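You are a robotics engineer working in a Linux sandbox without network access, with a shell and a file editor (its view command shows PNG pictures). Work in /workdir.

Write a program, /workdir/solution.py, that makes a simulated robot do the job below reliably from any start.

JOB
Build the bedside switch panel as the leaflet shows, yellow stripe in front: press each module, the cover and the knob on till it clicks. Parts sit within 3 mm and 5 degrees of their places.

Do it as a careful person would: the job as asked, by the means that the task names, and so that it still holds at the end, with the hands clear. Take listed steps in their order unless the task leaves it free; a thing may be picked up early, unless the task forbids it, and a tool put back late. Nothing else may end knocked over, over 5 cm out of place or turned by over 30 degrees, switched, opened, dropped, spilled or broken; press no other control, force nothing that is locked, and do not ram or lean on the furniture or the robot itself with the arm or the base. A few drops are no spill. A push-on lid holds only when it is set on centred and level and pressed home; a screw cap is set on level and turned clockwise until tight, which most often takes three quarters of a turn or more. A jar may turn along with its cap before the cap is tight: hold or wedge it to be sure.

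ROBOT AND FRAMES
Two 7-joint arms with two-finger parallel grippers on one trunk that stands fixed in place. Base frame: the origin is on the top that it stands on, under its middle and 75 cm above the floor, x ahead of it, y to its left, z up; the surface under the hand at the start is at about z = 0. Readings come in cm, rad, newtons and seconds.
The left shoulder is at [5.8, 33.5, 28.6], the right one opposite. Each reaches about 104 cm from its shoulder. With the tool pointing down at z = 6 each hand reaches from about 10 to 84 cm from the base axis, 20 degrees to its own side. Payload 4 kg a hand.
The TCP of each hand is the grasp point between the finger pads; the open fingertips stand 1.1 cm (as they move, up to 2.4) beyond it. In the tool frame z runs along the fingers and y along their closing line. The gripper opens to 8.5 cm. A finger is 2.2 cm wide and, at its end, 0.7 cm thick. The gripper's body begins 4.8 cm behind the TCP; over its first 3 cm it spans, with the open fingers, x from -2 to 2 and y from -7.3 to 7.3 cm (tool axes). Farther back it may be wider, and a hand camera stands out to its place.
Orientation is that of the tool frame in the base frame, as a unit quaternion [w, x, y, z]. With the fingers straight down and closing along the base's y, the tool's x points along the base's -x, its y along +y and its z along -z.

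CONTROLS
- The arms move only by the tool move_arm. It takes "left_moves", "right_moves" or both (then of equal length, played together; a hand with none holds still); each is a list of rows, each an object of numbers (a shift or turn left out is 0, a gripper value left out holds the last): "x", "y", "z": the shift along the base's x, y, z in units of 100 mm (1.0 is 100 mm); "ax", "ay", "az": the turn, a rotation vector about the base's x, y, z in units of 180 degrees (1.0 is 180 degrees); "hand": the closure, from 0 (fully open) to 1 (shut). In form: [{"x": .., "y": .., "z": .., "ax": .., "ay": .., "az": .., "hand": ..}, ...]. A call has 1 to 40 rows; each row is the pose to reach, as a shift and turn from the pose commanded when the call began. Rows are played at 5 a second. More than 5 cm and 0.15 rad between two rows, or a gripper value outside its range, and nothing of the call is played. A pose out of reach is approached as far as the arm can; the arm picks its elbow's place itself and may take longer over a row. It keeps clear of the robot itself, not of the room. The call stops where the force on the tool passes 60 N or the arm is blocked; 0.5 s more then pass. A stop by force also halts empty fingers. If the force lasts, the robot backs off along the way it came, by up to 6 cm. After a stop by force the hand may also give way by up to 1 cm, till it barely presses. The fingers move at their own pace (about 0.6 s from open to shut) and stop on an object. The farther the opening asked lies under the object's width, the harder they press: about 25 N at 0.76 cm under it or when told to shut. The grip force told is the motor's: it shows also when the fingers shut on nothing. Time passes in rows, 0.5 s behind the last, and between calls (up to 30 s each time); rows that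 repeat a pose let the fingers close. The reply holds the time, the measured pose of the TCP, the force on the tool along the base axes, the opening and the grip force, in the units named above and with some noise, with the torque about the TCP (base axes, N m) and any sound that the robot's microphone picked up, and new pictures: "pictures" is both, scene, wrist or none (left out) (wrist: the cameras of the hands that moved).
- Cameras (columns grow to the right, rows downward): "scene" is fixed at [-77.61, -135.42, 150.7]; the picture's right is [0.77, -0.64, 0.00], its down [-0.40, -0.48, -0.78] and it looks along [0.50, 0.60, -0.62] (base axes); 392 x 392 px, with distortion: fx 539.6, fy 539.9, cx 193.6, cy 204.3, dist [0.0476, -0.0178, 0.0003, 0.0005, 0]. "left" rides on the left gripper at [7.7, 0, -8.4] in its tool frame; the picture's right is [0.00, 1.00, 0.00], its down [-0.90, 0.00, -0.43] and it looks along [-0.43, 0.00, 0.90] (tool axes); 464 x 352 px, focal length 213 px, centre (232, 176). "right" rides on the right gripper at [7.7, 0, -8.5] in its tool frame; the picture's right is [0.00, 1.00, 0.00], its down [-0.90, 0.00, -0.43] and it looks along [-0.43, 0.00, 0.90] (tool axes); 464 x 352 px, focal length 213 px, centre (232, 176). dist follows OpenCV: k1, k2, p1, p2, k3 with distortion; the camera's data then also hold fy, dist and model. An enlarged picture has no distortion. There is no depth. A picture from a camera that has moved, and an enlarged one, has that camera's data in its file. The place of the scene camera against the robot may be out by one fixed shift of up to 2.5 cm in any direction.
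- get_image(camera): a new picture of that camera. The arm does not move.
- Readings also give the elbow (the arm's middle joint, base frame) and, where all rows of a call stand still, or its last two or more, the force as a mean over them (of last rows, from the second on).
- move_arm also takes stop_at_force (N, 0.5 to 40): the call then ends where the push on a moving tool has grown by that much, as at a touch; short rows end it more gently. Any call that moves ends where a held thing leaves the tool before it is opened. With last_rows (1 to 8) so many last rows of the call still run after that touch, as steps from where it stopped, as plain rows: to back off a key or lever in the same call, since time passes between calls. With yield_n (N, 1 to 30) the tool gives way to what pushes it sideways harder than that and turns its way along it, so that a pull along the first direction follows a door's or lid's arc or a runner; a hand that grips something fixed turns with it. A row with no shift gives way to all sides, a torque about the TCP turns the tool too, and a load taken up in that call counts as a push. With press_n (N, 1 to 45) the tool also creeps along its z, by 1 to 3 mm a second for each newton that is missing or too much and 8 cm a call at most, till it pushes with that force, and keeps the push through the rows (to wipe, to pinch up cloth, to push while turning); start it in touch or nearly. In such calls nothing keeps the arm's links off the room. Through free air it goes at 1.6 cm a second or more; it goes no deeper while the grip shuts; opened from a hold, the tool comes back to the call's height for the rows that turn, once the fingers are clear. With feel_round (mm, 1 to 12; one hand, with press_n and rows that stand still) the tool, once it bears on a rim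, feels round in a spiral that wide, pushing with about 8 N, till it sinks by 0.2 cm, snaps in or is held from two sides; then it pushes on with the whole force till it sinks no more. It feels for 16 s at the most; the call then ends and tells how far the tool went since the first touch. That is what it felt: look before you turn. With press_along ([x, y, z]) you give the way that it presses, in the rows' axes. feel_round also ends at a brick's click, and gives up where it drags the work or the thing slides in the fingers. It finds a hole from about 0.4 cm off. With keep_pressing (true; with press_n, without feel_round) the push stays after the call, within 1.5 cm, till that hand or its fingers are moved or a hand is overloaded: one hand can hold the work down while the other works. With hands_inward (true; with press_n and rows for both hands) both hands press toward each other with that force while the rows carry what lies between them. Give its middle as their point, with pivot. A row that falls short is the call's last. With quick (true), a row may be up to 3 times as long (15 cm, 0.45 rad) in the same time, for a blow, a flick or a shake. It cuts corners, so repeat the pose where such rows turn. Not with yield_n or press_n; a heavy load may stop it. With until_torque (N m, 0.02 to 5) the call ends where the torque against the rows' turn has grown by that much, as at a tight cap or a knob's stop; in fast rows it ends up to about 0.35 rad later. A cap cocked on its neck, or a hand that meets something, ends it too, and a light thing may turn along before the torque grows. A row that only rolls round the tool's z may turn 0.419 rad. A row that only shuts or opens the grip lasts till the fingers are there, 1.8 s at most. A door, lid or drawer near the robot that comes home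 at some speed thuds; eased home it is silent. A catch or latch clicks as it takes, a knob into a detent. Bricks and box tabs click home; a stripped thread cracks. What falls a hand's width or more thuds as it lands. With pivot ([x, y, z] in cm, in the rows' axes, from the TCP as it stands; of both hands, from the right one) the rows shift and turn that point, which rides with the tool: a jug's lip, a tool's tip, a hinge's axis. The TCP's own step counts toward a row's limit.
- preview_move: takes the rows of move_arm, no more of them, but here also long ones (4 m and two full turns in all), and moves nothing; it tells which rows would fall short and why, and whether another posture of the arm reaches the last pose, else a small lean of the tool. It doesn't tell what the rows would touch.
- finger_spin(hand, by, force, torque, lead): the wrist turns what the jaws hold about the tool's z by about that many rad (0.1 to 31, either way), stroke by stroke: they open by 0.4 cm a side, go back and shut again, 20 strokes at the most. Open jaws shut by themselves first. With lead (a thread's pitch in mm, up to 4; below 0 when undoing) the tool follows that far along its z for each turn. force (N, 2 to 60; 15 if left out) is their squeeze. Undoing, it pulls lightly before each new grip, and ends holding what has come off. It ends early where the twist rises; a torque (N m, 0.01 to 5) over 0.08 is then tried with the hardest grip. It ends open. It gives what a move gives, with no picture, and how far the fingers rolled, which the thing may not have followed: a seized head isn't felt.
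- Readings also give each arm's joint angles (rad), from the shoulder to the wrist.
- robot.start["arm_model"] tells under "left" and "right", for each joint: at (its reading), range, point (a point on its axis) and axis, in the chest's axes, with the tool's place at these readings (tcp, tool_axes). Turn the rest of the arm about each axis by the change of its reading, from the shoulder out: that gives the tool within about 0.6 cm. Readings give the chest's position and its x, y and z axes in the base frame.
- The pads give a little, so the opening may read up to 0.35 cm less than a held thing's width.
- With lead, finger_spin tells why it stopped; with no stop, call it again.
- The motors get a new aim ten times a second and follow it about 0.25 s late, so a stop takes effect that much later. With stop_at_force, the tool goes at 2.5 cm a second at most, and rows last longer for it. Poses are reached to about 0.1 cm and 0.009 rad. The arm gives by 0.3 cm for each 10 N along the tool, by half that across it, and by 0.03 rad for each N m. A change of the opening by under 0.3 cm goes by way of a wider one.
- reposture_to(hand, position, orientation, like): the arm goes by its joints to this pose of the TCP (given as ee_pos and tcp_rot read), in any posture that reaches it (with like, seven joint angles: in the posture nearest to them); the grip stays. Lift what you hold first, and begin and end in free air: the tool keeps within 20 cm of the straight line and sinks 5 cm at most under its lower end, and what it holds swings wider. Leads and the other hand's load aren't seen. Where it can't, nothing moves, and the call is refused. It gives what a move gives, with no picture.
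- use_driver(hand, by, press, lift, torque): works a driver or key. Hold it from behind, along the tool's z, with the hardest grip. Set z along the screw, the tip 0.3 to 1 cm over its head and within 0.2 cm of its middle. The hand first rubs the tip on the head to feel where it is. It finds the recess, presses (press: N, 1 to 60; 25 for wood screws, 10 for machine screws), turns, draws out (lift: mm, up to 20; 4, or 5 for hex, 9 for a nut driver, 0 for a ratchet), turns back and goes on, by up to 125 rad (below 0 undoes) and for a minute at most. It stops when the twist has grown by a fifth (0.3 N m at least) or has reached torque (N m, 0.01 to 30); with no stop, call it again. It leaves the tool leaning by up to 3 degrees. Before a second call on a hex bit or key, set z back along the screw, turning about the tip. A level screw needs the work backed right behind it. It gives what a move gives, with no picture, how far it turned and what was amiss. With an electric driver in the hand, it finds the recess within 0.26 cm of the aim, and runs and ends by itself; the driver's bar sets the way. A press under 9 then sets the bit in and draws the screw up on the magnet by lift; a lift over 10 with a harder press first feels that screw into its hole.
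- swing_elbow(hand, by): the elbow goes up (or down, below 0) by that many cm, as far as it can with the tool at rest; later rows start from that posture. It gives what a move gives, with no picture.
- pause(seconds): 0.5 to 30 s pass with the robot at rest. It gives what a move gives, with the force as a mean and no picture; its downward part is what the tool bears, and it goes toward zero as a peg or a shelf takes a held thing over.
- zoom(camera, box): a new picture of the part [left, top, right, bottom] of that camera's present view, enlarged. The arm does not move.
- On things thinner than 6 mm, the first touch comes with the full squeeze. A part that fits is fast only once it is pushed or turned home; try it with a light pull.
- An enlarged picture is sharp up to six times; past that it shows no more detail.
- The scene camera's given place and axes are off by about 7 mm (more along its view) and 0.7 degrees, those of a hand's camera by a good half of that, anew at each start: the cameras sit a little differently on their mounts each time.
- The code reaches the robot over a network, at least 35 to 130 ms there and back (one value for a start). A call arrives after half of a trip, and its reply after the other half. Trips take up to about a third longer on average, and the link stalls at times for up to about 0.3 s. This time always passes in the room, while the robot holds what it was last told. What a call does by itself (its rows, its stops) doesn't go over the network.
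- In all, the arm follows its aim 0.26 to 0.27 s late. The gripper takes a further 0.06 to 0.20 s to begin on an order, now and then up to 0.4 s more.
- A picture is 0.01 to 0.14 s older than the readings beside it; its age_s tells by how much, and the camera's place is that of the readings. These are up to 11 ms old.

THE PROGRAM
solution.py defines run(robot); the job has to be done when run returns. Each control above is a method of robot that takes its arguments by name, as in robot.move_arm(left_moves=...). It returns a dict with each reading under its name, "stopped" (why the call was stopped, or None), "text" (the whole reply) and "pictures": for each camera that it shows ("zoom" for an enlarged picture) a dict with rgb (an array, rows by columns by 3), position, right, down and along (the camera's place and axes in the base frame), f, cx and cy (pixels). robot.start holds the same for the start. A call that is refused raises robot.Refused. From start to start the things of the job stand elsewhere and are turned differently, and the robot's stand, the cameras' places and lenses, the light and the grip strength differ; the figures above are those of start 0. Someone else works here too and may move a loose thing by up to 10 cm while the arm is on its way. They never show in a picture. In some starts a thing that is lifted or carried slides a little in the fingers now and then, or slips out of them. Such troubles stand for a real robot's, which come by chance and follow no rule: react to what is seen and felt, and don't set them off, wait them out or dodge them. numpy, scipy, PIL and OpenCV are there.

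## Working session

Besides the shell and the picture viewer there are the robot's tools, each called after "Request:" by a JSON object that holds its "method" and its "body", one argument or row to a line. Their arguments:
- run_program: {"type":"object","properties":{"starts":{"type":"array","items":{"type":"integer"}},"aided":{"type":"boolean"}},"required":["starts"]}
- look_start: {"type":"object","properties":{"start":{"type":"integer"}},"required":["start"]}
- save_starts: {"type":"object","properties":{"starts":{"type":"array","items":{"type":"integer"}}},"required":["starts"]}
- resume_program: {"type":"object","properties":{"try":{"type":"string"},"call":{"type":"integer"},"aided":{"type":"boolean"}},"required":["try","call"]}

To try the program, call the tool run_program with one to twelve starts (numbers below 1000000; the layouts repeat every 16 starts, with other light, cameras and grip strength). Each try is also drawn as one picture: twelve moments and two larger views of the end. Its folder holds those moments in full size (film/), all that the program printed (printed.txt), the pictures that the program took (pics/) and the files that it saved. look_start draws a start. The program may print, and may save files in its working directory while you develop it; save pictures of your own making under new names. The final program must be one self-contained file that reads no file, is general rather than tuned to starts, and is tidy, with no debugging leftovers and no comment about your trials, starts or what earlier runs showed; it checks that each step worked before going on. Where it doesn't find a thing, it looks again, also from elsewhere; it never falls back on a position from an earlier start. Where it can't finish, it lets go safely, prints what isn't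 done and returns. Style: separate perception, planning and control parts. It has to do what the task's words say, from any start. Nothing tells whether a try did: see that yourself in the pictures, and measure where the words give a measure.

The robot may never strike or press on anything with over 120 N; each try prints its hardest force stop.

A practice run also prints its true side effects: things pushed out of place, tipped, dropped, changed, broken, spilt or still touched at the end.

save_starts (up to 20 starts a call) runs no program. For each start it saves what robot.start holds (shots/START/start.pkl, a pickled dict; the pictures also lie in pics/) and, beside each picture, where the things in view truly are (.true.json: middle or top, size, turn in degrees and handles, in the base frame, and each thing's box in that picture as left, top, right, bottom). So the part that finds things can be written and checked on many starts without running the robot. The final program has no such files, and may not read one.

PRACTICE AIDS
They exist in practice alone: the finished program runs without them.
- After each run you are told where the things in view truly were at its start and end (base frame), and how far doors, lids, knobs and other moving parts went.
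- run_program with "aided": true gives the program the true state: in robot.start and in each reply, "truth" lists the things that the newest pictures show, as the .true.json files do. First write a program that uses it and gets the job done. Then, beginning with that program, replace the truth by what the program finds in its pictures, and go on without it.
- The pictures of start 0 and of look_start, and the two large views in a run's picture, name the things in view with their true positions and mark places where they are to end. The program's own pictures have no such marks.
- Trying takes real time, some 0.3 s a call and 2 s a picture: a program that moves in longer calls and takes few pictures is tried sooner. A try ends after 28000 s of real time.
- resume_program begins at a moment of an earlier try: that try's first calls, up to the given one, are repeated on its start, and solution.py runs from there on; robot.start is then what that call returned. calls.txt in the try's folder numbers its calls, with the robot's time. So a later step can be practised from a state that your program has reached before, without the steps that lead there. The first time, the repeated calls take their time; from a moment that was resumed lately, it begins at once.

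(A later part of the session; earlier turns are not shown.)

```bash
cd /workdir; sed -n 1,480p solution.py
```

```text
"""Builds the bedside switch panel as its leaflet shows, with the yellow stripe in front.

Lengths are in cm, forces in N, and poses are 4 x 4 matrices in the robot's base frame.
The parts of this file: geometry, the kit, perception, planning, control, the job.
"""
import contextlib
import functools
import itertools
import math
from dataclasses import dataclass, replace

import cv2
import numpy as np
from numpy.linalg import inv, norm
from scipy.spatial.transform import Rotation

# ======================================================================================
# Geometry
# ======================================================================================

X, Y, Z = np.eye(3)


def pose(position=(0, 0, 0), axes=np.eye(3)):
    T = np.eye(4)
    T[:3, :3], T[:3, 3] = axes, position
    return T


def shift(x=0.0, y=0.0, z=0.0):
    return pose((x, y, z))


def twist(motion):
    """The pose of a shift (first three numbers) and a rotation vector (last three)."""
    return pose(motion[:3], cv2.Rodrigues(np.array(motion[3:], float))[0])


def turn(axis, degrees):
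    return twist(np.r_[0, 0, 0, axis * math.radians(degrees)])


def apply(T, points):
    return np.asarray(points, float) @ T[:3, :3].T + T[:3, 3]


def rotation_between(A, B):
    return Rotation.from_matrix(B[:3, :3] @ A[:3, :3].T).as_rotvec()


def distance(A, B):
    return norm(A[:3, 3] - B[:3, 3])


def angle(A, B):
    return math.degrees(math.acos(np.clip(((A[:3, :3] * B[:3, :3]).sum() - 1) / 2, -1, 1)))


def heading(T):
    return math.degrees(math.atan2(T[1, 0], T[0, 0]))


def tilt(T):
    return math.degrees(math.acos(max(-1.0, min(T[2, 2], 1.0))))


def wrap(degrees):
    return (degrees + 180) % 360 - 180


def line(A, B, step=3.0):
    """Poses from A (left out) straight to B, in steps that the arm can follow."""
    spin, way = rotation_between(A, B), B[:3, 3] - A[:3, 3]
    count = max(1, math.ceil(max(norm(way) / step, norm(spin) / 0.12)))
    return [pose(A[:3, 3] + s * way, Rotation.from_rotvec(s * spin).as_matrix() @ A[:3, :3])
            for s in np.arange(1, count + 1) / count]


def box(centre, size, rounding=0.0):
    """A solid: its centre, its half sizes and a skin of that radius round it."""
    return np.r_[centre, np.array(size) / 2, rounding]


def box_corners(solids):
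    signs = np.array(list(itertools.product((-1, 1), repeat=3)))
    return (solids[:, None, :3] + signs * solids[:, None, 3:6]).reshape(-1, 3)


def box_distance(points, solids):
    """Distance of each point from the nearest solid, below zero inside it."""
    x, y, z = abs(points.T[:, :, None] - solids.T[:3, None]) - solids.T[3:6, None]
    outside = np.sqrt(np.maximum(x, 0) ** 2 + np.maximum(y, 0) ** 2 + np.maximum(z, 0) ** 2)
    return (outside + np.minimum(np.maximum(np.maximum(x, y), z), 0) - solids[:, 6]).min(1)


def behind(eye, points, solids):
    """Tells for each point whether a solid hides it from the eye."""
    ray = (points - eye)[:, None]
    ray = np.where(abs(ray) < 1e-9, 1e-9, ray)
    half = solids[:, 3:6] - 0.02
    low, high = (solids[:, :3] - half - eye) / ray, (solids[:, :3] + half - eye) / ray
    enter, leave = np.minimum(low, high).max(2), np.maximum(low, high).min(2)
    return ((enter < leave) & (enter < 1) & (leave > 0)).any(1)


DOWN = turn(Y, 180)


# ======================================================================================
# The kit, the leaflet's steps and the gripper
# ======================================================================================
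# A part's own axes start under its middle: x runs along the row of modules from left to
# right, y away from the yellow stripe, z up.

GRID_TOP, BOX_TOP, BOARD_TOP, RAIL_TOP = 3.5, 3.05, 0.8, 1.6
PLATE_BOTTOM, PLATE_TOP, SHAFT_TOP = 2.2, 3.3, 4.3
SLOTS = (-6.75, -3.375, -1.125, 1.125, 3.375, 6.75)
RIB_SPAN = 4.77         # over the outer faces of the two ribs next to the middle one

# The step in log(red, green, blue) from the surroundings into a marking.
PLAIN = (0.0, 0.0, 0.0)
DARK = (-1.0, -1.0, -1.0)
BRIGHT = (0.7, 0.7, 0.7)
AMBER = (-0.08, -0.38, -1.2)
WHITE_ON_RED = (0.15, 1.3, 1.4)


class Shape:
    """The edges that a camera sees of a part, and the solids that the part fills.

    Each edge point has a direction, the normals of the two faces that meet there, the way out of
    the part or marking, the colour step expected there, the marking's depth and the edge's radius.
    """

    def __init__(self, spacing, is_round=False):
        self.spacing, self.is_round = spacing, is_round
        self.edges = np.zeros((0, 20))
        self.solids = np.zeros((0, 7))

    points = property(lambda self: self.edges[:, 0:3])
    along = property(lambda self: self.edges[:, 3:6])
    faces = property(lambda self: (self.edges[:, 6:9], self.edges[:, 9:12]))
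    out = property(lambda self: self.edges[:, 12:15])
    ink = property(lambda self: self.edges[:, 15:18])
    depth = property(lambda self: self.edges[:, 18:19])
    radius = property(lambda self: self.edges[:, 19:20])
    marked = property(lambda self: self.depth[:, 0] > 0)
    corners = property(lambda self: box_corners(self.solids))

    def solid(self, centre, size):
        self.solids = np.vstack([self.solids, box(centre, size)])

    def edge(self, points, along, face_a, face_b, out, ink, depth=0.0, radius=0.0):
        rows = [np.r_[point, along, face_a, face_b, out, ink, depth, radius] for point in points]
        self.edges = np.vstack([self.edges] + rows)

    def straight(self, middle, along, length, *sides):
        spots = np.linspace(-length / 2, length / 2, max(2, round(length / self.spacing) + 1))
        self.edge(middle + spots[:, None] * along, along, *sides)

    def block(self, centre, size, ink=PLAIN, corner=0.25, radius=0.0, hole=False, levels=(-1, 1), posts=False):
        """The level edges of a block or of a hole through one, and its upright ones."""
        centre, half = np.array(centre, float), np.array(size) / 2
        for (along, across), side, level in itertools.product(((X, Y), (Y, X)), (-1, 1), levels):
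            wall = (-side if hole else side) * across
            self.straight(centre + half * (side * across + level * Z), along,
                          2 * (half @ along - corner), wall, level * Z, wall + level * Z, ink, 0.0, radius)
        for a, b in itertools.product((-X, X), (-Y, Y)) if posts else ():
            self.straight(centre + half * (a + b), Z, 2 * (half[2] - corner), a, b, a + b, ink, 0.0, radius)

    def patch(self, centre, size, ink):
        half = np.r_[size, 0] / 2
        for (along, across), side in itertools.product(((X, Y), (Y, X)), (-1, 1)):
            self.straight(centre + half * side * across, along, 2 * (half @ along - 0.12),
                          Z, -Z, side * across, ink, 0.22)

    def dot(self, centre, radius, ink):
        for out in ring(8):
            self.edge([centre + radius * out], np.cross(Z, out), Z, -Z, out, ink, min(radius, 0.22))

    def rim(self, height, radius, level):
        for out in ring(36):
            self.edge([height * Z + radius * out], np.cross(Z, out), out, level * Z, out + level * Z, PLAIN)

    def showing(self, T, eye):
        """Indices of the edge points that the eye sees of the shape at T, and how clear each should be.

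        The light comes from above. So the outline of a face that looks upward is clear, and so is
        its crease with a side, unless both are dark; any other outline is often lost in shadow.
        """
        eye = apply(inv(T), eye)
        first, second = (((eye - self.points) * normal).sum(1) > 0 for normal in self.faces)
        first_lit, second_lit = (np.maximum(normal @ T[2, :3], 0) for normal in self.faces)
        crease = first & second & (abs(first_lit - second_lit) > 0.5) & (self.ink[:, 0] >= 0)
        chosen = np.flatnonzero((first != second) | crease)
        chosen = chosen[~behind(eye, self.points[chosen], self.solids)]
        lit = np.maximum(first * first_lit, second * second_lit) > 0.5
        return chosen, np.select([crease, lit], [0.6, 1.0], 0.3)[chosen]

    def facing(self, chosen, eye):
        """Tells for the chosen points whether the eye looks at the top or bottom there steeply enough to read it."""
        sight = eye - self.points[chosen]
        return abs(sight[:, 2]) > 0.4 * norm(sight, axis=1)

    def contour(self, chosen, eye):
        """The chosen edge points where the eye sees them: on a rounded edge that is further in."""
        points, (first, second) = self.points[chosen], (normal[chosen] for normal in self.faces)
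        sight = eye - points
        shares = [abs((sight * normal).sum(1, keepdims=True)) for normal in (second, first)]
        crease = (sight * first).sum(1, keepdims=True) * (sight * second).sum(1, keepdims=True) > 0
        outward = np.where(crease, first + second, shares[0] * first + shares[1] * second)
        return points + self.radius[chosen] * (outward / (norm(outward, axis=1, keepdims=True) + 1e-9) - first - second)

    def add(self, other, T, above=0.0):
        """Takes in another shape that stands at T, square to this one, and its edges above that height."""
        edges, solids = other.edges.copy(), other.solids
        edges[:, :15] = (edges[:, :15].reshape(-1, 3) @ T[:3, :3].T).reshape(-1, 15)
        edges[:, :3] += T[:3, 3]
        solids = np.c_[apply(T, solids[:, :3]), solids[:, 3:6] @ abs(T[:3, :3]).T, solids[:, 6]]
        self.edges, self.solids = np.vstack([self.edges, edges[edges[:, 2] > above]]), np.vstack([self.solids, solids])
        return self


def ring(count):
    angles = np.arange(count) * 2 * math.pi / count
    return np.c_[np.cos(angles), np.sin(angles), np.zeros(count)]


@dataclass(eq=False)
class Kind:
    name: str
    shape: Shape
    size: tuple             # of the piece that is seen from above and gripped; its top's height
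    thickness: float = 0.0  # of that piece
    twins: tuple = (0,)     # the turns that leave the part as it is
    redness: tuple = (-0.4, 0.5)    # the range of log(red / blue) on its top
    level: float = BOARD_TOP        # the height at which it lies ready


@dataclass(eq=False)
class Thing:
    kind: Kind
    pose: np.ndarray
    score: float = 1.0      # how clearly it was seen

    @property
    def corners(self):
        return apply(self.pose, self.kind.shape.corners)

    @property
    def centre(self):
        return apply(self.pose, self.kind.size[2] / 2 * Z)

    def distance(self, points):
        return box_distance(apply(inv(self.pose), points), self.kind.shape.solids)

    def overlaps(self, other):
        """Tells whether the two cover each other, seen from above."""
        outlines = [cv2.convexHull(thing.corners[:, :2].astype(np.float32)) for thing in (self, other)]
        return cv2.intersectConvexConvex(*outlines)[0] > 0.3 * min(cv2.contourArea(outline) for outline in outlines)


def make_frame():
    shape = Shape(0.45)
    grid_middle, grid_height = (GRID_TOP + BOX_TOP) / 2, GRID_TOP - BOX_TOP
    shape.block((0, 0, BOX_TOP / 2), (24.35, 9.35, BOX_TOP), BRIGHT, 0.9, levels=(1,))
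    shape.block((0, 0, grid_middle), (21.2, 5.8, grid_height), DARK, 0.45)
    for slot in SLOTS:
        width = 4.22 if abs(slot) > 5 else 1.98
        shape.block((slot, 0, grid_middle), (width, 3.9, grid_height), DARK, 0.35, hole=True)
    shape.patch((0, -4.05, BOX_TOP), (12.0, 0.8), AMBER)
    for side in (-1, 1):
        shape.solid((0, side * 2.425, grid_middle), (21.2, 0.95, grid_height))
        shape.solid((side * 9.73, 0, grid_middle), (1.74, 5.8, grid_height))
        shape.solid((0, side * 3.55, 1.5), (24.35, 2.25, 3.0))
        shape.solid((side * 10.9, 0, 1.5), (2.55, 9.35, 3.0))
    return Kind("frame", shape, (21.2, 5.8, GRID_TOP), grid_height, level=0.0)


def make_module(name, width, **traits):
    shape = Shape(0.25)
    plate = (0, 0, (PLATE_BOTTOM + PLATE_TOP) / 2), (width, 4.48, PLATE_TOP - PLATE_BOTTOM)
    body = (0, 0, PLATE_BOTTOM / 2), (width - 0.3, 3.81, PLATE_BOTTOM)
    shape.block(*plate, radius=0.11, posts=True)
    shape.block(*body, corner=0.4, radius=0.25, levels=(-1,), posts=True)
    shape.solid(*plate)
    shape.solid(*body)
    return Kind(name, shape, (width, 4.48, PLATE_TOP), PLATE_TOP - PLATE_BOTTOM, **traits)


def make_fan():
    kind = make_module("fan module", 4.44)
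    for k in range(5):
        spot = apply(turn(Z, 190 - 50 * k), (1.8, 0, PLATE_TOP))
        kind.shape.dot(spot, 0.072 + 0.03 * k, DARK)
    kind.shape.solid((0, 0, (PLATE_TOP + SHAFT_TOP) / 2), (0.66, 0.66, SHAFT_TOP - PLATE_TOP))
    return kind


def make_switch(name, window, **colour):
    kind = make_module(name, 2.19, **colour)
    kind.shape.patch((0, -1.35, 3.39), (1.0, 0.5), window)
    kind.shape.solid((0, 0.95, 3.4), (1.8, 1.9, 0.4))
    return kind


def make_charger():
    kind = make_module("charger module", 2.19, twins=(0, 180))
    for side in (-1, 1):
        kind.shape.patch((0, side * 0.9, PLATE_TOP), (1.3, 0.6), DARK)
    return kind


def make_socket():
    kind = make_module("three pin module", 4.44)
    for x, y, radius in ((0, 1.22, 0.39), (-0.95, -0.98, 0.29), (0.95, -0.98, 0.29)):
        kind.shape.dot(np.array([x, y, PLATE_TOP]), radius, DARK)
    return kind


def make_cover():
    shape = Shape(0.45)
    (length, width, height), (inner_length, inner_width) = (21.6, 5.9, 1.0), (18.2, 4.55)
    shape.block((0, 0, height / 2), (length, width, height), corner=0.5)
    shape.block((0, 0, height / 2), (inner_length, inner_width, height), corner=0.4, hole=True)
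    for side in (-1, 1):
        shape.solid((0, side * (width + inner_width) / 4, height / 2), (length, (width - inner_width) / 2, height))
        shape.solid((side * (length + inner_length) / 4, 0, height / 2), ((length - inner_length) / 2, width, height))
    return Kind("cover", shape, (length, width, height), height, (0, 180), (0.05, 1.2), RAIL_TOP)


def make_knob():
    shape = Shape(0.25, is_round=True)
    shape.rim(1.6, 1.22, 1)
    shape.rim(0.0, 1.28, -1)
    shape.dot(np.zeros(3), 0.33, DARK)
    for out in ring(24):
        shape.straight(1.28 * out + 0.8 * Z, Z, 1.1, apply(turn(Z, -7.5), out), apply(turn(Z, 7.5), out), out, PLAIN)
    shape.solid((0, 0, 0.8), (1.7, 1.7, 1.6))
    shape.solid((0, 0, 0.8), (2.35, 0.6, 1.6))
    shape.solid((0, 0, 0.8), (0.6, 2.35, 1.6))
    return Kind("knob", shape, (2.6, 2.6, 1.6), 1.6, tuple(range(0, 360, 30)))


FRAME, COVER, KNOB = make_frame(), make_cover(), make_knob()
FAN, CHARGER, SOCKET = make_fan(), make_charger(), make_socket()
LIGHT = make_switch("light module", AMBER)
PRIVACY = make_switch("privacy module", WHITE_ON_RED, redness=(0.6, 4.0))
END_OVER_END = shift(z=KNOB.size[2]) @ turn(X, 180)


@dataclass(eq=False)
class Step:
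    kind: Kind
    home: np.ndarray        # the part's pose in the frame's axes
    entry: float            # how far above its home it meets what guides it
    gap: float = 0.0        # the opening with which the fingertips press it


MODULE_HOME = GRID_TOP - PLATE_BOTTOM
LEAFLET = [Step(kind, shift(slot, 0, MODULE_HOME), PLATE_BOTTOM, 2.0 if kind is FAN else 0.0)
           for kind, slot in zip((FAN, LIGHT, LIGHT, PRIVACY, CHARGER, SOCKET), SLOTS)]
LEAFLET += [Step(COVER, shift(0, 0, GRID_TOP), PLATE_TOP - PLATE_BOTTOM, 5.0),
            Step(KNOB, shift(SLOTS[0], 0, MODULE_HOME + PLATE_TOP), SHAFT_TOP - PLATE_TOP)]
FRONT = -90.0       # the heading of the frame's axes when its stripe faces the robot


def panel(steps):
    """The frame with the parts of these steps on it."""
    shape = Shape(FRAME.shape.spacing).add(FRAME.shape, np.eye(4))
    for step in steps:
        shape.add(step.kind.shape, step.home, GRID_TOP + 0.1)
    return replace(FRAME, shape=shape)


FULL_GAP, FINGER_WIDTH, FINGER_END = 8.5, 2.2, 0.75


def fingertip(gap):
    """How far the fingertips stand beyond the TCP; they swing on links of 5.7 cm."""
    return math.sqrt(5.7 ** 2 - (gap / 2 - 0.6) ** 2) - 3.28


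def hand_solids(gap):
    """What of the fingers and the palm may hide things from the hand's camera, in the tool's axes."""
    tip = fingertip(gap)
    fingers = [box((0, side * out, tip - back), size) for side in (-1, 1)
               for out, back, size in ((gap / 2 + 0.7, 2.0, (2.6, 1.7, 4.3)), (0.42 * gap + 2.1, 6.0, (4.0, 4.2, 4.4)))]
    return np.array(fingers + [box((0, 0, -6.2), (4.2, 8.0, 3.0))])


@functools.lru_cache
def hand_balls(gap):
    """The hand, its camera and the wrist as balls (x, y, z, radius) in the tool's axes."""
    tip, half = fingertip(gap), FINGER_WIDTH / 2
    balls = [(0, 0, -8.5, 4.0)] + [(0, 0, z, 4.7) for z in (-14, -20, -26, -31)]
    for side in (-1, 1):
        balls += [(x, side * (gap / 2 + y), tip - z, 0.0) for x in np.linspace(-half, half, 5)
                  for y in (0, FINGER_END) for z in (0, 0.9, 1.8, 3.0)]
        balls += [(0, side * (gap / 2 + 1.2), tip - 5.0, 1.6), (0, side * max(4.35, 0.2 * gap + 3.3), -6.3, 2.1),
                  (7.7, side * 2.1, -9.7, 2.5)]
    return np.array(balls)


# ======================================================================================
# Perception
# ======================================================================================

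SEARCH_AREA = np.array([(4.0, -62.0), (48.0, 62.0)])
# The likeness that is worth a closer look; and the one that settles it, in a known place and anywhere.
LIKELY, SURE, CLEAR = 0.5, 0.62, 0.72
# How far (cm, rad) a fit may move a part along and about its axes.
ON_A_LEVEL = (2, 2, 0, 0, 0, 0.5)
ANY_HEIGHT = (2, 2, 1, 0.01, 0.01, 0.5)
ANY_WAY = (1, 1, 1, 0.3, 0.3, 0.3)
SLIGHTLY = (0.1, 0.1, 0.1, 0, 0, 0)
IN_THE_PANEL = (0.05, 0.05, 0.5, 0.01, 0.01, 0.02)
FAST_IN_THE_HAND = (1, 0.1, 0, 0, 0, 0.02)
LOOSE_IN_THE_HAND = (1, 0.1, 0.5, 0.005, 0.2, 0.02)


def camera_pose(picture):
    axes = np.array([picture["right"], picture["down"], picture["along"]]).T
    return pose(picture["position"], Rotation.from_matrix(axes).as_matrix())


class View:
    """A picture from a hand's camera, with the pose and the opening of that hand."""

    def __init__(self, picture, tool, gap, correction):
        self.given, self.correction = camera_pose(picture), correction
        self.focal, self.centre = picture["f"], np.array([picture["cx"], picture["cy"]])
        self.image = cv2.GaussianBlur(picture["rgb"].astype(np.float32), (0, 0), 0.7)
        self.tool, self.gap = tool, gap

    @property
    def camera(self):
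        return self.given @ self.correction

    @property
    def eye(self):
        return self.camera[:3, 3]

    def project(self, points):
        seen = apply(inv(self.camera), points)
        return self.centre + self.focal * seen[..., :2] / np.maximum(seen[..., 2:], 0.1)

    def scale(self, point):
        """Pixels to the centimetre at the point."""
        return self.focal / max(apply(inv(self.camera), point)[2], 1.0)

    def contains(self, pixels):
        return ((pixels > 3) & (pixels < np.array(self.image.shape[1::-1]) - 3)).all(-1)

    def shows(self, thing):
        return self.contains(self.project(thing.corners)).all()

    def sample(self, pixels):
        where = (pixels - 0.5).astype(np.float32).reshape(len(pixels), -1, 2)
        colours = cv2.remap(self.image, where, None, cv2.INTER_LINEAR, borderMode=cv2.BORDER_REPLICATE)
        return colours.reshape(pixels.shape[:-1] + (3,))

    def from_above(self, height, density, area=SEARCH_AREA):
        """An area at that height redrawn as a plan: its places, their log colours and which are in good view."""
        xs, ys = (np.arange(low, high, 1 / density) for low, high in area.T)
        places = np.dstack(np.broadcast_arrays(xs[None, :], ys[:, None], height))
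        pixels = self.project(places)
        steep = self.eye[2] - height > 0.42 * norm(places - self.eye, axis=2)
        return places, np.log(self.sample(pixels) + 10), self.contains(pixels) & steep

    def unhidden(self, points, things):
        """Tells for each point whether it is in the picture, and not behind a finger or one of the things."""
        clear = self.contains(self.project(points))
        for solids, T in [(hand_solids(self.gap), self.tool)] + [(t.kind.shape.solids, t.pose) for t in things]:
            clear &= ~behind(apply(inv(T), self.eye), apply(inv(T), points), solids)
        return clear


# ---- fitting a shape to the edges in pictures ----------------------------------------
```

Request:
{"method": "run_program", "body": {
  "starts": [9011]
}}

```text
start 9011: the program ran to its end; ended at 481 s after 229 calls; force stops 0; side effects: none; picture: runs/027_start9011/film.png
truly, at the start (base frame, cm): switch frame middle [23.7, 5.6, 1.8], turned -164.0 degrees; fan module middle [22.0, 32.0, 3.0], turned -90.0 degrees; light module middle [31.0, 29.0, 2.6], turned -90.0 degrees; light module middle [22.0, 42.0, 2.6], turned -90.0 degrees; privacy module middle [29.5, 41.2, 2.6], turned -63.0 degrees; charger module middle [31.0, 35.5, 2.5], turned -90.0 degrees; three pin module middle [22.0, -12.0, 2.5], turned -90.0 degrees; fan knob middle [22.0, -22.0, 1.6], turned -90.0 degrees; cover plate middle [31.0, -17.0, 2.1], turned -90.0 degrees; kettle lid middle [48.4, 38.6, 19.2], turned to -0.0 degrees (shut 0.0, open 80.0); kettle switch middle [47.8, 28.4, 19.7], turned to 0.0 degrees (shut 0.0, open 14.0); kettle middle [48.2, 35.8, 10.8], turned -93.0 degrees; kettle base middle [48.4, 38.5, 1.2], turned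 -93.0 degrees; glass middle [40.5, 54.4, 5.0], turned -70.0 degrees; switch panel leaflet middle [51.2, -17.5, 13.3], turned -90.0 degrees; kettle plug middle [67.9, 50.9, 7.0], turned -90.0 degrees
truly, at the end (base frame, cm): switch frame middle [24.1, 10.5, 1.8], turned -90.0 degrees; fan module middle [24.1, 17.3, 3.5], turned -90.0 degrees; light module middle [24.1, 13.9, 3.1], turned -89.0 degrees; light module middle [24.1, 11.7, 3.1], turned -90.0 degrees; privacy module middle [24.1, 9.4, 3.1], turned -91.0 degrees; charger module middle [24.1, 7.2, 3.0], turned -90.0 degrees; three pin module middle [24.1, 3.8, 3.0], turned -90.0 degrees; fan knob middle [24.1, 17.3, 5.4], turned -89.0 degrees; cover plate middle [24.1, 10.5, 4.0], turned -90.0 degrees; kettle lid middle [48.4, 38.6, 19.2], turned to -0.0 degrees (shut 0.0, open 80.0); kettle switch middle [47.8, 28.4, 19.7], turned to 0.0 degrees (shut 0.0, open 14.0); lid middle [53.5, -52.0, 21.0], turned -80.0 degrees; lid middle [53.0, -63.0, 21.0], turned -110.0 degrees; kettle middle [48.2, 35.8, 10.8], turned -93.0 degrees; still water bottle middle [53.5, -52.0, 10.7], turned -80.0 degrees; mug middle [30.0, -48.5, 4.3], turned -140.0 degrees
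truly, parts that move: kettle lid turns from 0 (shut) to 80 (open) degrees: -0 at the start, -0 to -0 on the way, -0 at the end; kettle switch turns from 0 (shut) to 14 (open) degrees: 0 at the start, 0 to 0 on the way, 0 at the end; middle desk drawer slides from 0 (shut) to 350 (open) mm: 0 at the start, 0 to 0 on the way, 0 at the end; left desk drawer slides from 0 (shut) to 350 (open) mm: 0 at the start, 0 to 0 on the way, 0 at the end
Setback: the frame is no longer where it was.
Setback: the frame has moved.
Setback: the frame has moved.
The panel is built.
```

```bash
cd /workdir; sed -n 480,900p solution.py
```

```text
@dataclass(eq=False)
class Match:
    """Where a view shows the chosen edge points of a shape."""
    view: View
    chosen: np.ndarray
    points: np.ndarray
    worth: np.ndarray
    pixels: np.ndarray
    normal: np.ndarray
    strength: np.ndarray

    def misses(self, T):
        return ((self.view.project(apply(T, self.points)) - self.pixels) * self.normal).sum(1)


def visible_edges(view, shape, T, others):
    chosen, worth = shape.showing(T, view.eye)
    clear = view.unhidden(apply(T, shape.points[chosen]), others)
    return chosen[clear], worth[clear]


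def match_edges(view, shape, T, reach, others):
    """Looks across each visible edge, within reach (cm), for the step in colour."""
    chosen, worth = visible_edges(view, shape, T, others)
    points = shape.contour(chosen, apply(inv(T), view.eye))
    if not len(chosen):
        return Match(view, chosen, points, worth, np.zeros((0, 2)), np.zeros((0, 2)), worth)
    pixels = view.project(apply(T, points))
    along = view.project(apply(T, points + 0.01 * shape.along[chosen])) - pixels
    along /= norm(along, axis=1, keepdims=True) + 1e-12
    outward = view.project(apply(T, points + 0.01 * shape.out[chosen])) - pixels
    normal = along[:, ::-1] * (-1, 1)
    normal *= np.where((outward * normal).sum(1, keepdims=True) < 0, -1, 1)

    span = max(2, round(reach * view.scale(T[:3, 3])))
    offsets = np.arange(-span - 2, span + 3.0)
    profile = view.sample(pixels[:, None, None] + offsets[:, None, None] * normal[:, None, None]
                          + np.array([[-1.0], [0.0], [1.0]]) * along[:, None, None]).mean(2)
    steps = profile[:, :-2] - profile[:, 2:]
    size = norm(steps, axis=2)
    ink = shape.ink[chosen]
    right_way = (steps * ink[:, None]).sum(2) >= 0.4 * size * norm(ink, axis=1, keepdims=True)
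    peaks = (size[:, 1:-1] >= size[:, :-2]) & (size[:, 1:-1] > size[:, 2:]) & right_way[:, 1:-1]
    score = peaks * np.sqrt(size[:, 1:-1]) * np.exp(-0.7 * (offsets[2:-2] / span) ** 2)
    rows, best = np.arange(len(chosen)), score.argmax(1)
    before, top, after = (size[rows, best + k] for k in range(3))
    curvature = np.minimum(before - 2 * top + after, -1e-6)
    offset = offsets[2 + best] + np.clip(0.5 * (before - after) / curvature, -0.5, 0.5)
    strength = np.clip((top - 4) / 14, 0, 1) * (score[rows, best] > 0)
    return Match(view, chosen, points, worth, pixels + offset[:, None] * normal, normal, strength)


def align_edges(views, shape, place, slack, reach, others=()):
    """Finds the numbers, each near zero by its slack, for which place(numbers) puts the shape on its edges."""
    slack = np.array(slack, float)
    numbers, free = np.zeros(len(slack)), np.eye(len(slack))[slack > 0]
    prior = 1 / slack[slack > 0] ** 2

    def misses(trial):
        T = place(trial)
        return np.concatenate([match.misses(T) for match in matches])

    for share in (1, 0.6, 0.3, 0.15, 0.1):
        T = place(numbers)
        matches = [match_edges(view, shape, T, share * reach, others) for view in views]
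        weight = np.concatenate([match.worth * match.strength for match in matches])
        tolerance = np.repeat([max(0.7, 0.4 * share * reach * view.scale(T[:3, 3])) for view in views],
                              [len(match.chosen) for match in matches])
        miss = misses(numbers)
        slope = np.stack([(misses(numbers + 1e-4 * unit) - miss) / 1e-4 for unit in free], 1)
        change = np.zeros(len(free))
        for _ in range(4):
            trust = weight / (1 + ((miss + slope @ change) / tolerance) ** 2) ** 2 / tolerance ** 2
            change = -np.linalg.solve(slope.T @ (trust[:, None] * slope) + np.diag(prior),
                                      slope.T @ (trust * miss) + prior * (free @ numbers))
        numbers = numbers + change @ free
    return place(numbers)


def fit(views, shape, T, slack, reach=0.4, others=(), pivot=None):
    """The pose near T at which the shape fits the views; slack counts along the pivot's axes."""
    pivot = T if pivot is None else pivot
    rest, slack = inv(pivot) @ T, slack[:5] + (0,) if shape.is_round else slack
    return align_edges(views, shape, lambda motion: pivot @ twist(motion) @ rest, slack, reach, others)


def markings_seen(view, shape, T, others):
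    """Tells for each point of the markings that face the camera whether the view shows its step in colour."""
    chosen, _ = visible_edges(view, shape, T, others)
    chosen = chosen[shape.marked[chosen] & shape.facing(chosen, apply(inv(T), view.eye))]
    if not len(chosen):
        return np.zeros(0, bool)
    points, margin = shape.points[chosen], max(0.18, 1.5 / view.scale(T[:3, 3]))
    inside, outside = (view.sample(view.project(apply(T, points + by * shape.out[chosen])))
                       for by in (-shape.depth[chosen], margin))
    step, ink = np.log((inside + 10) / (outside + 10)), shape.ink[chosen]
    agreement = (step * ink).sum(1) / norm(ink, axis=1)
    return (agreement > 0.84 * norm(step, axis=1)) & (agreement > 0.12 * norm(ink, axis=1))


def likeness(views, shape, T, others=()):
    """From 0 to 1: the share of the edges that is there; less if one direction lacks or the markings are wrong."""
    edges, marks = [], []
    for view in views:
        match, scale = match_edges(view, shape, T, 0.08, others), view.scale(T[:3, 3])
        hit = (abs(match.misses(T)) < max(1.0, 0.05 * scale)) & (match.strength > 0.1)
        legible = shape.facing(match.chosen, apply(inv(T), view.eye)) & (shape.depth[match.chosen, 0] * scale > 2.5)
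        worth = np.where(shape.marked[match.chosen], 1.5 * legible, match.worth)
        edges.append(np.c_[hit, worth, abs(shape.along[match.chosen, :2]) > 0.7])
        marks += list(markings_seen(view, shape, T, others))
        marks += list(~markings_seen(view, shape, T @ END_OVER_END, others)) if shape.is_round else []
    hit, worth, *directions = np.vstack(edges).T
    if worth.sum() < 12:
        return 0.0
    shares = [np.average(hit, weights=worth * group) + 0.2 for group in directions if worth @ group > 6]
    shares += [np.mean(marks) + 0.2] if len(marks) > 5 else []
    return min([np.average(hit, weights=worth)] + shares)


def right_colour(views, kind, T, others=()):
    """Tells whether the faces of the part's main piece have its colour, just inside their edges."""
    shape, colours = kind.shape, []
    main = (shape.points[:, 2] > kind.size[2] - kind.thickness - 0.01) & ~shape.marked
    for view in views:
        eye = apply(inv(T), view.eye)
        for face, other_face in (shape.faces, shape.faces[::-1]):
            probes, sight = shape.points - 0.25 * other_face, eye - shape.points
            probes = probes[main & ((sight * face).sum(1) > 0.4 * norm(sight, axis=1))]
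            probes = apply(T, probes[~behind(eye, probes, shape.solids)])
            probes = probes[view.unhidden(probes, others)]
            colours += list(view.sample(view.project(probes)) + 10) if len(probes) else []
    redness = [math.log(red / blue) for red, _, blue in colours]
    return not redness or kind.redness[0] < np.median(redness) < kind.redness[1]


# ---- finding parts -------------------------------------------------------------------

class EdgeMap:
    """How strongly edges of each direction show in a view, redrawn as a plan at some height."""

    BINS = 12

    def __init__(self, view, height, density, known=()):
        self.eye, self.height, self.density = view.eye, height, density
        places, _, valid = view.from_above(height, 1)
        seen = places[valid][:, :2] if valid.any() else SEARCH_AREA
        self.origin = seen.min(0) - 1
        _, colours, valid = view.from_above(height, 3 * density, np.array([self.origin, seen.max(0) + 1]))
        colours = cv2.GaussianBlur(colours, (0, 0), 1.2)
        gx, gy = (cv2.Sobel(colours, cv2.CV_32F, *order, scale=3 / 8) for order in ((1, 0), (0, 1)))
        even, odd, power = (field.sum(2) for field in (gx * gx - gy * gy, 2 * gx * gy, gx * gx + gy * gy))
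        gain = cv2.erode(valid.astype(np.uint8), np.ones((7, 7))) / (power + 0.16 ** 2)
        doubled = 2 * math.pi * np.arange(self.BINS) / self.BINS
        maps = [np.maximum(-even * math.cos(a) - odd * math.sin(a), 0) * gain for a in doubled]
        self.maps = np.array([cv2.dilate(m * m, np.ones((3, 3)))[::3, ::3] for m in maps], np.float32)
        for thing in known:
            shape = thing.kind.shape
            self.erase(*self.trace(shape, thing.pose, visible_edges(view, shape, thing.pose, known)[0]))
        self.maps = np.array([np.maximum(m, 0.7 * cv2.dilate(m, np.ones((3, 3)))) for m in self.maps])

    def cells(self, points):
        rays = points - self.eye
        return (self.eye[:2] + rays[..., :2] * (self.height - self.eye[2]) / rays[..., 2:] - self.origin) * self.density

    def bins(self, directions):
        return np.rint(np.arctan2(directions[:, 1], directions[:, 0]) / math.pi * self.BINS).astype(int) % self.BINS

    def trace(self, shape, T, chosen):
        cells = self.cells(apply(T, shape.points[chosen]))
        return cells, self.bins(self.cells(apply(T, shape.points[chosen] + 0.01 * shape.along[chosen])) - cells)

    def index(self, cells, bins):
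        columns, rows = np.moveaxis(np.clip(np.rint(cells).astype(int), 0, np.array(self.maps.shape[:0:-1]) - 1), -1, 0)
        return bins % self.BINS, rows, columns

    def erase(self, cells, bins):
        for dx, dy, dbin in itertools.product((-1, 0, 1), (-1, 0, 1), range(-2, 3)):
            self.maps[self.index(cells + (dx, dy), bins + dbin)] *= 0.5

    def support(self, shape, T, offsets):
        """How well the shape's edges are borne out at T, shifted by each of the offsets."""
        chosen, _ = shape.showing(T, self.eye)
        cells = self.cells(apply(T, shape.points[chosen]) + offsets[:, None])
        return self.maps[self.index(cells, self.trace(shape, T, chosen)[1])].mean(1)

    def peaks(self, points, along, yaws, count):
        """The best places and yaws for a flat figure of edge points: score, place, yaw."""
        pad = math.ceil(norm(points[:, :2], axis=1).max() * self.density) + 1
        maps, (_, rows, columns) = np.pad(self.maps, ((0, 0), (pad, pad), (pad, pad))), self.maps.shape
        scores = np.zeros((len(yaws), rows, columns), np.float32)
        for score, yaw in zip(scores, yaws):
            cells = np.rint(apply(turn(Z, yaw), points)[:, :2] * self.density).astype(int) + pad
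            for (column, row), k in zip(cells, self.bins(apply(turn(Z, yaw), along))):
                score += maps[k, row:row + rows, column:column + columns]
        best = scores.max(0) / len(points)
        tops = np.argwhere((best >= cv2.dilate(best, np.ones((5, 5)))) & (best > 0.15))
        tops = sorted(tops, key=lambda top: -best[tuple(top)])[:count]
        return [(best[row, column], np.r_[self.origin + np.array([column, row]) / self.density, self.height],
                 yaws[scores[:, row, column].argmax()]) for row, column in tops]


def search_steps(kind):
    """Cells to the centimetre and the step in yaw that suit a part's size."""
    return (3, 3.0) if kind.size[0] > 10 else (6, 10.0)


def look_alikes(kind):
    """No turn, and the turns that leave the part's outline as it is, but not its markings."""
    if kind is KNOB:
        return [np.eye(4), END_OVER_END]
    return [turn(Z, yaw) for yaw in ((0, 90, 180, 270) if abs(kind.size[0] - kind.size[1]) < 0.2 else (0, 180))
            if yaw == 0 or kind.shape.marked.any() and yaw not in kind.twins]


def clearest(things):
    """The things that overlap no clearer one, the clearest first."""
    kept = []
    for thing in sorted(things, key=lambda thing: -thing.score):
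        if not any(thing.overlaps(other) for other in kept):
            kept.append(thing)
    return kept


def find_upright(view, kind, boards=(), others=(), slack=ON_A_LEVEL):
    """The parts of a kind that stand upright on a board or on the table, the clearest first."""
    def refit(T, reach):
        poses = [fit([view], shape, T @ alike, ANY_HEIGHT if kind is COVER else slack, reach, others)
                 for alike in look_alikes(kind)]
        return [Thing(kind, T, likeness([view], shape, T, others)) for T in poses
                if view.contains(view.project(T[:3, 3])) and right_colour([view], kind, T, others)]

    shape, top, (density, yaw_step) = kind.shape, kind.size[2], search_steps(kind)
    chosen, _ = shape.showing(np.eye(4), 1e3 * Z)
    chosen = chosen[abs(shape.points[chosen, 2] - top) < 0.5]
    edges, found = EdgeMap(view, kind.level + top, density), []
    yaws = [FRONT] if shape.is_round else FRONT + np.arange(-180 / len(kind.twins), 180 / len(kind.twins), yaw_step)
    for _, place, yaw in edges.peaks(shape.points[chosen], shape.along[chosen], yaws, 8):
        if all(board.distance([np.r_[place[:2], BOARD_TOP / 2]])[0] > 0 for board in boards):
            ray = view.eye - place
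            place = place - kind.level * ray / ray[2]
        for reach in (0.45, 0.25):
            found += refit(pose(place - top * Z) @ turn(Z, yaw), reach)
    # An unclear fit may have taken a neighbouring edge for the right one.
    for thing, offset in itertools.product(clearest(found), 0.4 * ring(4)):
        if 0.45 < thing.score < 0.85:
            found += refit(thing.pose @ pose(offset), 0.25)
    return clearest([thing for thing in found if thing.score > LIKELY])


def track_frame(views, frame, others=()):
    """The frame where it fits the views best: at its old pose, a slot along, or as far as it may have been moved."""
    def refit(T):
        T = fit(views, frame.kind.shape, T, ON_A_LEVEL, others=others)
        return Thing(frame.kind, T, likeness(views, frame.kind.shape, T, others))

    options = [refit(frame.pose @ shift(x)) for x in (0, -2.25, 2.25)]
    if max(option.score for option in options) < 0.75:
        options += [refit(thing.pose) for thing in find_upright(views[0], frame.kind, others=others)
                    if distance(thing.pose, frame.pose) < 14]
    return max(options, key=lambda option: option.score + 0.03 * (option is options[0]))


def tumbles(kind):
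    """Tilts of a part about 20 degrees apart; with yaws they cover the ways it can lie."""
    for degrees in range(0, {COVER: 55, KNOB: 91}.get(kind, 181), 18):
        count = 1 if kind is KNOB else max(1, round(4.4 * math.sin(math.radians(degrees))) * 2)
        for way in np.arange(count) * 180 / count:
            yield turn(X, degrees) @ turn(Z, way) @ shift(z=-kind.size[2] / 2)


def resting(kind, T, offsets, supports, play):
    """Tells for each offset from T whether the part would lie on the table or a support, not in it or in the air."""
    points = (apply(T, kind.shape.points[::3]) + offsets[:, None]).reshape(-1, 3)
    gaps = np.min([points[:, 2]] + [thing.distance(points) for thing in supports], 0).reshape(len(offsets), -1).min(1)
    return (gaps > -0.38) & (gaps < play + kind.level - BOARD_TOP)


def guess_fallen(views, kind, known, boards):
    """Rough poses of parts that lie in any way, each with how well the edges bear it out."""
    shape, (density, yaw_step) = kind.shape, search_steps(kind)
    maps = [EdgeMap(view, 2.5, density, known) for view in views]
    for lie in tumbles(kind):
        chosen, _ = shape.showing(lie, 1e3 * Z)
        chosen = chosen[~shape.marked[chosen] & (abs(shape.along[chosen] @ lie[2, :3]) < 0.9)]
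        figure = apply(lie, shape.points[chosen]), shape.along[chosen] @ lie[:3, :3].T
        for _, place, yaw in maps[0].peaks(*figure, np.arange(0, 360, yaw_step), 6):
            ray = maps[0].eye - place
            slant = np.zeros(3) if kind is COVER else np.cross(Z, ray / norm(ray))
            T = pose(place) @ twist(np.r_[0, 0, 0, slant]) @ turn(Z, yaw) @ lie
            offsets = (np.arange(-0.3, 6.5, 0.2) - apply(T, shape.points)[:, 2].min())[:, None] * ray / ray[2]
            support = np.mean([edges.support(shape, T, offsets) for edges in maps], 0)
            support *= resting(kind, T, offsets, known + boards, 0.5)
            T = pose(offsets[support.argmax()]) @ T
            if support.any() and right_colour(views, kind, T, known):
                yield support.max(), T


def measure_fallen(views, kind, T, known, boards):
    """The parts that fit the views near T and rest on something; each view may be slightly out."""
    def scores(T):
        poses = [fit([view], shape, T, SLIGHTLY, 0.15, known) for view in views]
        return [np.mean([likeness([view], shape, own @ alike, known) for view, own in zip(views, poses)])
                for alike in look_alikes(kind)]

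    shape, found = kind.shape, []
    for reach in (0.5, 0.25):
        T = fit(views, shape, T, ANY_WAY, reach, known, T @ shift(z=kind.size[2] / 2))
        if resting(kind, T, np.zeros((1, 3)), known + boards, 0.4)[0] and right_colour(views, kind, T, known):
            found += [Thing(kind, T @ alike, score) for alike, score in zip(look_alikes(kind), scores(T))]
    return found


def find_fallen(views, kind, known, boards):
    """Parts of a kind that lie in any way among the known things, seen from several places; the clearest first."""
    guesses = sorted(guess_fallen(views, kind, known, boards), key=lambda guess: -guess[0])
    return clearest([thing for _, T in guesses[:24] for thing in measure_fallen(views, kind, T, known, boards)])


def find_caught_cover(views, frame):
    """The cover where it has caught on the modules, with a side or an end on top of them; the clearest first."""
    guesses = [frame.pose @ shift(x, y, MODULE_HOME + PLATE_TOP) @ turn(X, -13 * np.sign(y)) @ shift(z=-0.5)
               for x, y in itertools.product((0, -0.6, 0.6, -1.2, 1.2), (0, -0.4, 0.4, -1.0, 1.0))]
    found = [thing for T in guesses for thing in measure_fallen(views, COVER, T, [frame], [])]
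    return clearest([thing for thing in found if thing.score > CLEAR])


def find_boards(views):
    """The blue boards on which the parts lie ready."""
    density, mask = 3, 0
    for view in views:
        places, colours, valid = view.from_above(BOARD_TOP, density)
        blueness = colours[..., 2] - colours[..., 0]
        mask = mask | (valid & (blueness > np.percentile(blueness[valid], 97) - 0.25)).astype(np.uint8)
    mask = cv2.morphologyEx(mask, cv2.MORPH_OPEN, np.ones((2, 2)))
    count, labels = cv2.connectedComponents(cv2.dilate(mask, np.ones((3 * density, 3 * density))))
    boards = []
    for label in range(1, count):
        points = places[(labels == label) & (mask > 0)][:, :2].astype(np.float32)
        if len(points) > 90 * density ** 2:
            (x, y), size, yaw = cv2.minAreaRect(points)
            shape = Shape(1)
            shape.solid((0, 0, BOARD_TOP / 2), (*size, BOARD_TOP))
            boards.append(Thing(Kind("board", shape, (*size, BOARD_TOP)), shift(x, y) @ turn(Z, yaw)))
    return boards


def sight_frame(view, near):
    """Where the frame seems to be, at any height, to a camera whose mount is out."""
    seen = []
    for offset in sorted(itertools.product(range(-2, 3), range(-2, 3), range(-1, 2)), key=norm):
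        T = fit([view], FRAME.shape, near @ pose(offset), ANY_HEIGHT, 0.7)
        seen.append(Thing(FRAME, T, likeness([view], FRAME.shape, T)))
        if seen[-1].score > 0.85:
            break
    return max(seen, key=lambda frame: frame.score).pose


def calibrate(views, frame_pose):
    """The error of a camera's mount and the frame's pose, from views of the frame from several sides."""
    def place(numbers):
        for view in views:
            view.correction = known @ twist(numbers[:6])
        return frame_pose @ twist(numbers[6:])

    # A first guess: each view by itself shows the frame shifted against the camera's own shift.
    first = sight_frame(views[0], frame_pose)
    places = np.concatenate([sight_frame(view, first)[:3, 3] for view in views])
    effects = np.vstack([np.c_[X, Y, -view.camera[:3, :3]] for view in views])
    x, y, *error = np.linalg.lstsq(effects, places, rcond=None)[0]
    known, frame_pose = views[0].correction @ pose(error), shift(x, y) @ turn(Z, heading(first))
    for reach in (0.8, 0.4):
        frame_pose = align_edges(views, FRAME.shape, place, (0.3,) * 3 + (0.006,) * 3 + ON_A_LEVEL, reach)
        known = views[0].correction
    return known, frame_pose


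def measure_held(views, held):
    """The part in the fingers as it is seen: as it was held, unless it has clearly slid or tipped."""
    def in_view(T):
        return 1 + sum(visible_edges(view, shape, T, ())[1].sum() for view in views)

    shape, pivot = held.kind.shape, views[0].tool @ shift(z=fingertip(views[0].gap) - 0.4)
    slides = [(x, 0, 0, FAST_IN_THE_HAND) for x in (0, -0.3, 0.3)]
    slides += itertools.product((0, -0.6, 0.6), (0, 0.5), (0, -14, 14, -28, 28), [LOOSE_IN_THE_HAND])
    best, best_merit, expected = None, -math.inf, in_view(held.pose)
    for x, z, degrees, slack in slides:
        guess = pivot @ shift(x, 0, z) @ turn(Y, degrees) @ inv(pivot) @ held.pose
        T = fit(views, shape, guess, slack, 0.3, pivot=pivot)
        seen = Thing(held.kind, T, likeness(views, shape, T))
        merit = (seen.score * min(1.0, in_view(T) / expected + 0.2) + 0.06 * (slack is FAST_IN_THE_HAND)
                 - 0.1 * norm(seen.corners - held.corners, axis=1).max())
        if merit > best_merit:
            best, best_merit = seen, merit
        if best_merit > 0.85:
            break
    return best


def measure_placed(views, step, frame):
    """The part of a step as it is seen in its place on the frame, at home or standing higher."""
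    poses = [fit(views, step.kind.shape, frame.pose @ shift(z=lift) @ step.home, IN_THE_PANEL, 0.25, [frame])
             for lift in np.arange(0, step.entry + 0.1, 0.45)]
    return clearest([Thing(step.kind, T, likeness(views, step.kind.shape, T, [frame])) for T in poses])[0]


# ======================================================================================
# Planning
# ======================================================================================

SIDES = ("left", "right")
# The robot's middle: a foot, and a pole that leans backward.
MAST = [box((2.0, 0, 5.0), (6.0, 4.0, 6.0), 2.6)]
MAST += [box((1.2 - 0.225 * z, 0, z), (2.3, 0, 10), 3.0) for z in range(15, 60, 10)]
# How far the hand may stand out over the work area's border, by height: the things round
# the work area are not measured, and the tall ones stand further back than the low ones.
OVERHANG = ((0, 9.5, 10.5, 21, 22, 28, 29), (2.5, 2.5, 5, 5, 13, 13, 22))
HOVER = 6.3                 # the height from which a hand or its load clears all parts
EASY, FAIR, IMPOSSIBLE = 8.0, 12.0, 20.0    # costs
STEADY, STEEPEST = 25.0, 62.0   # how far (degrees) the hand may lean to set a part in, and at all
BACK_OFF = shift(z=-7.0)    # from a grasp to where the hand takes a last look
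```

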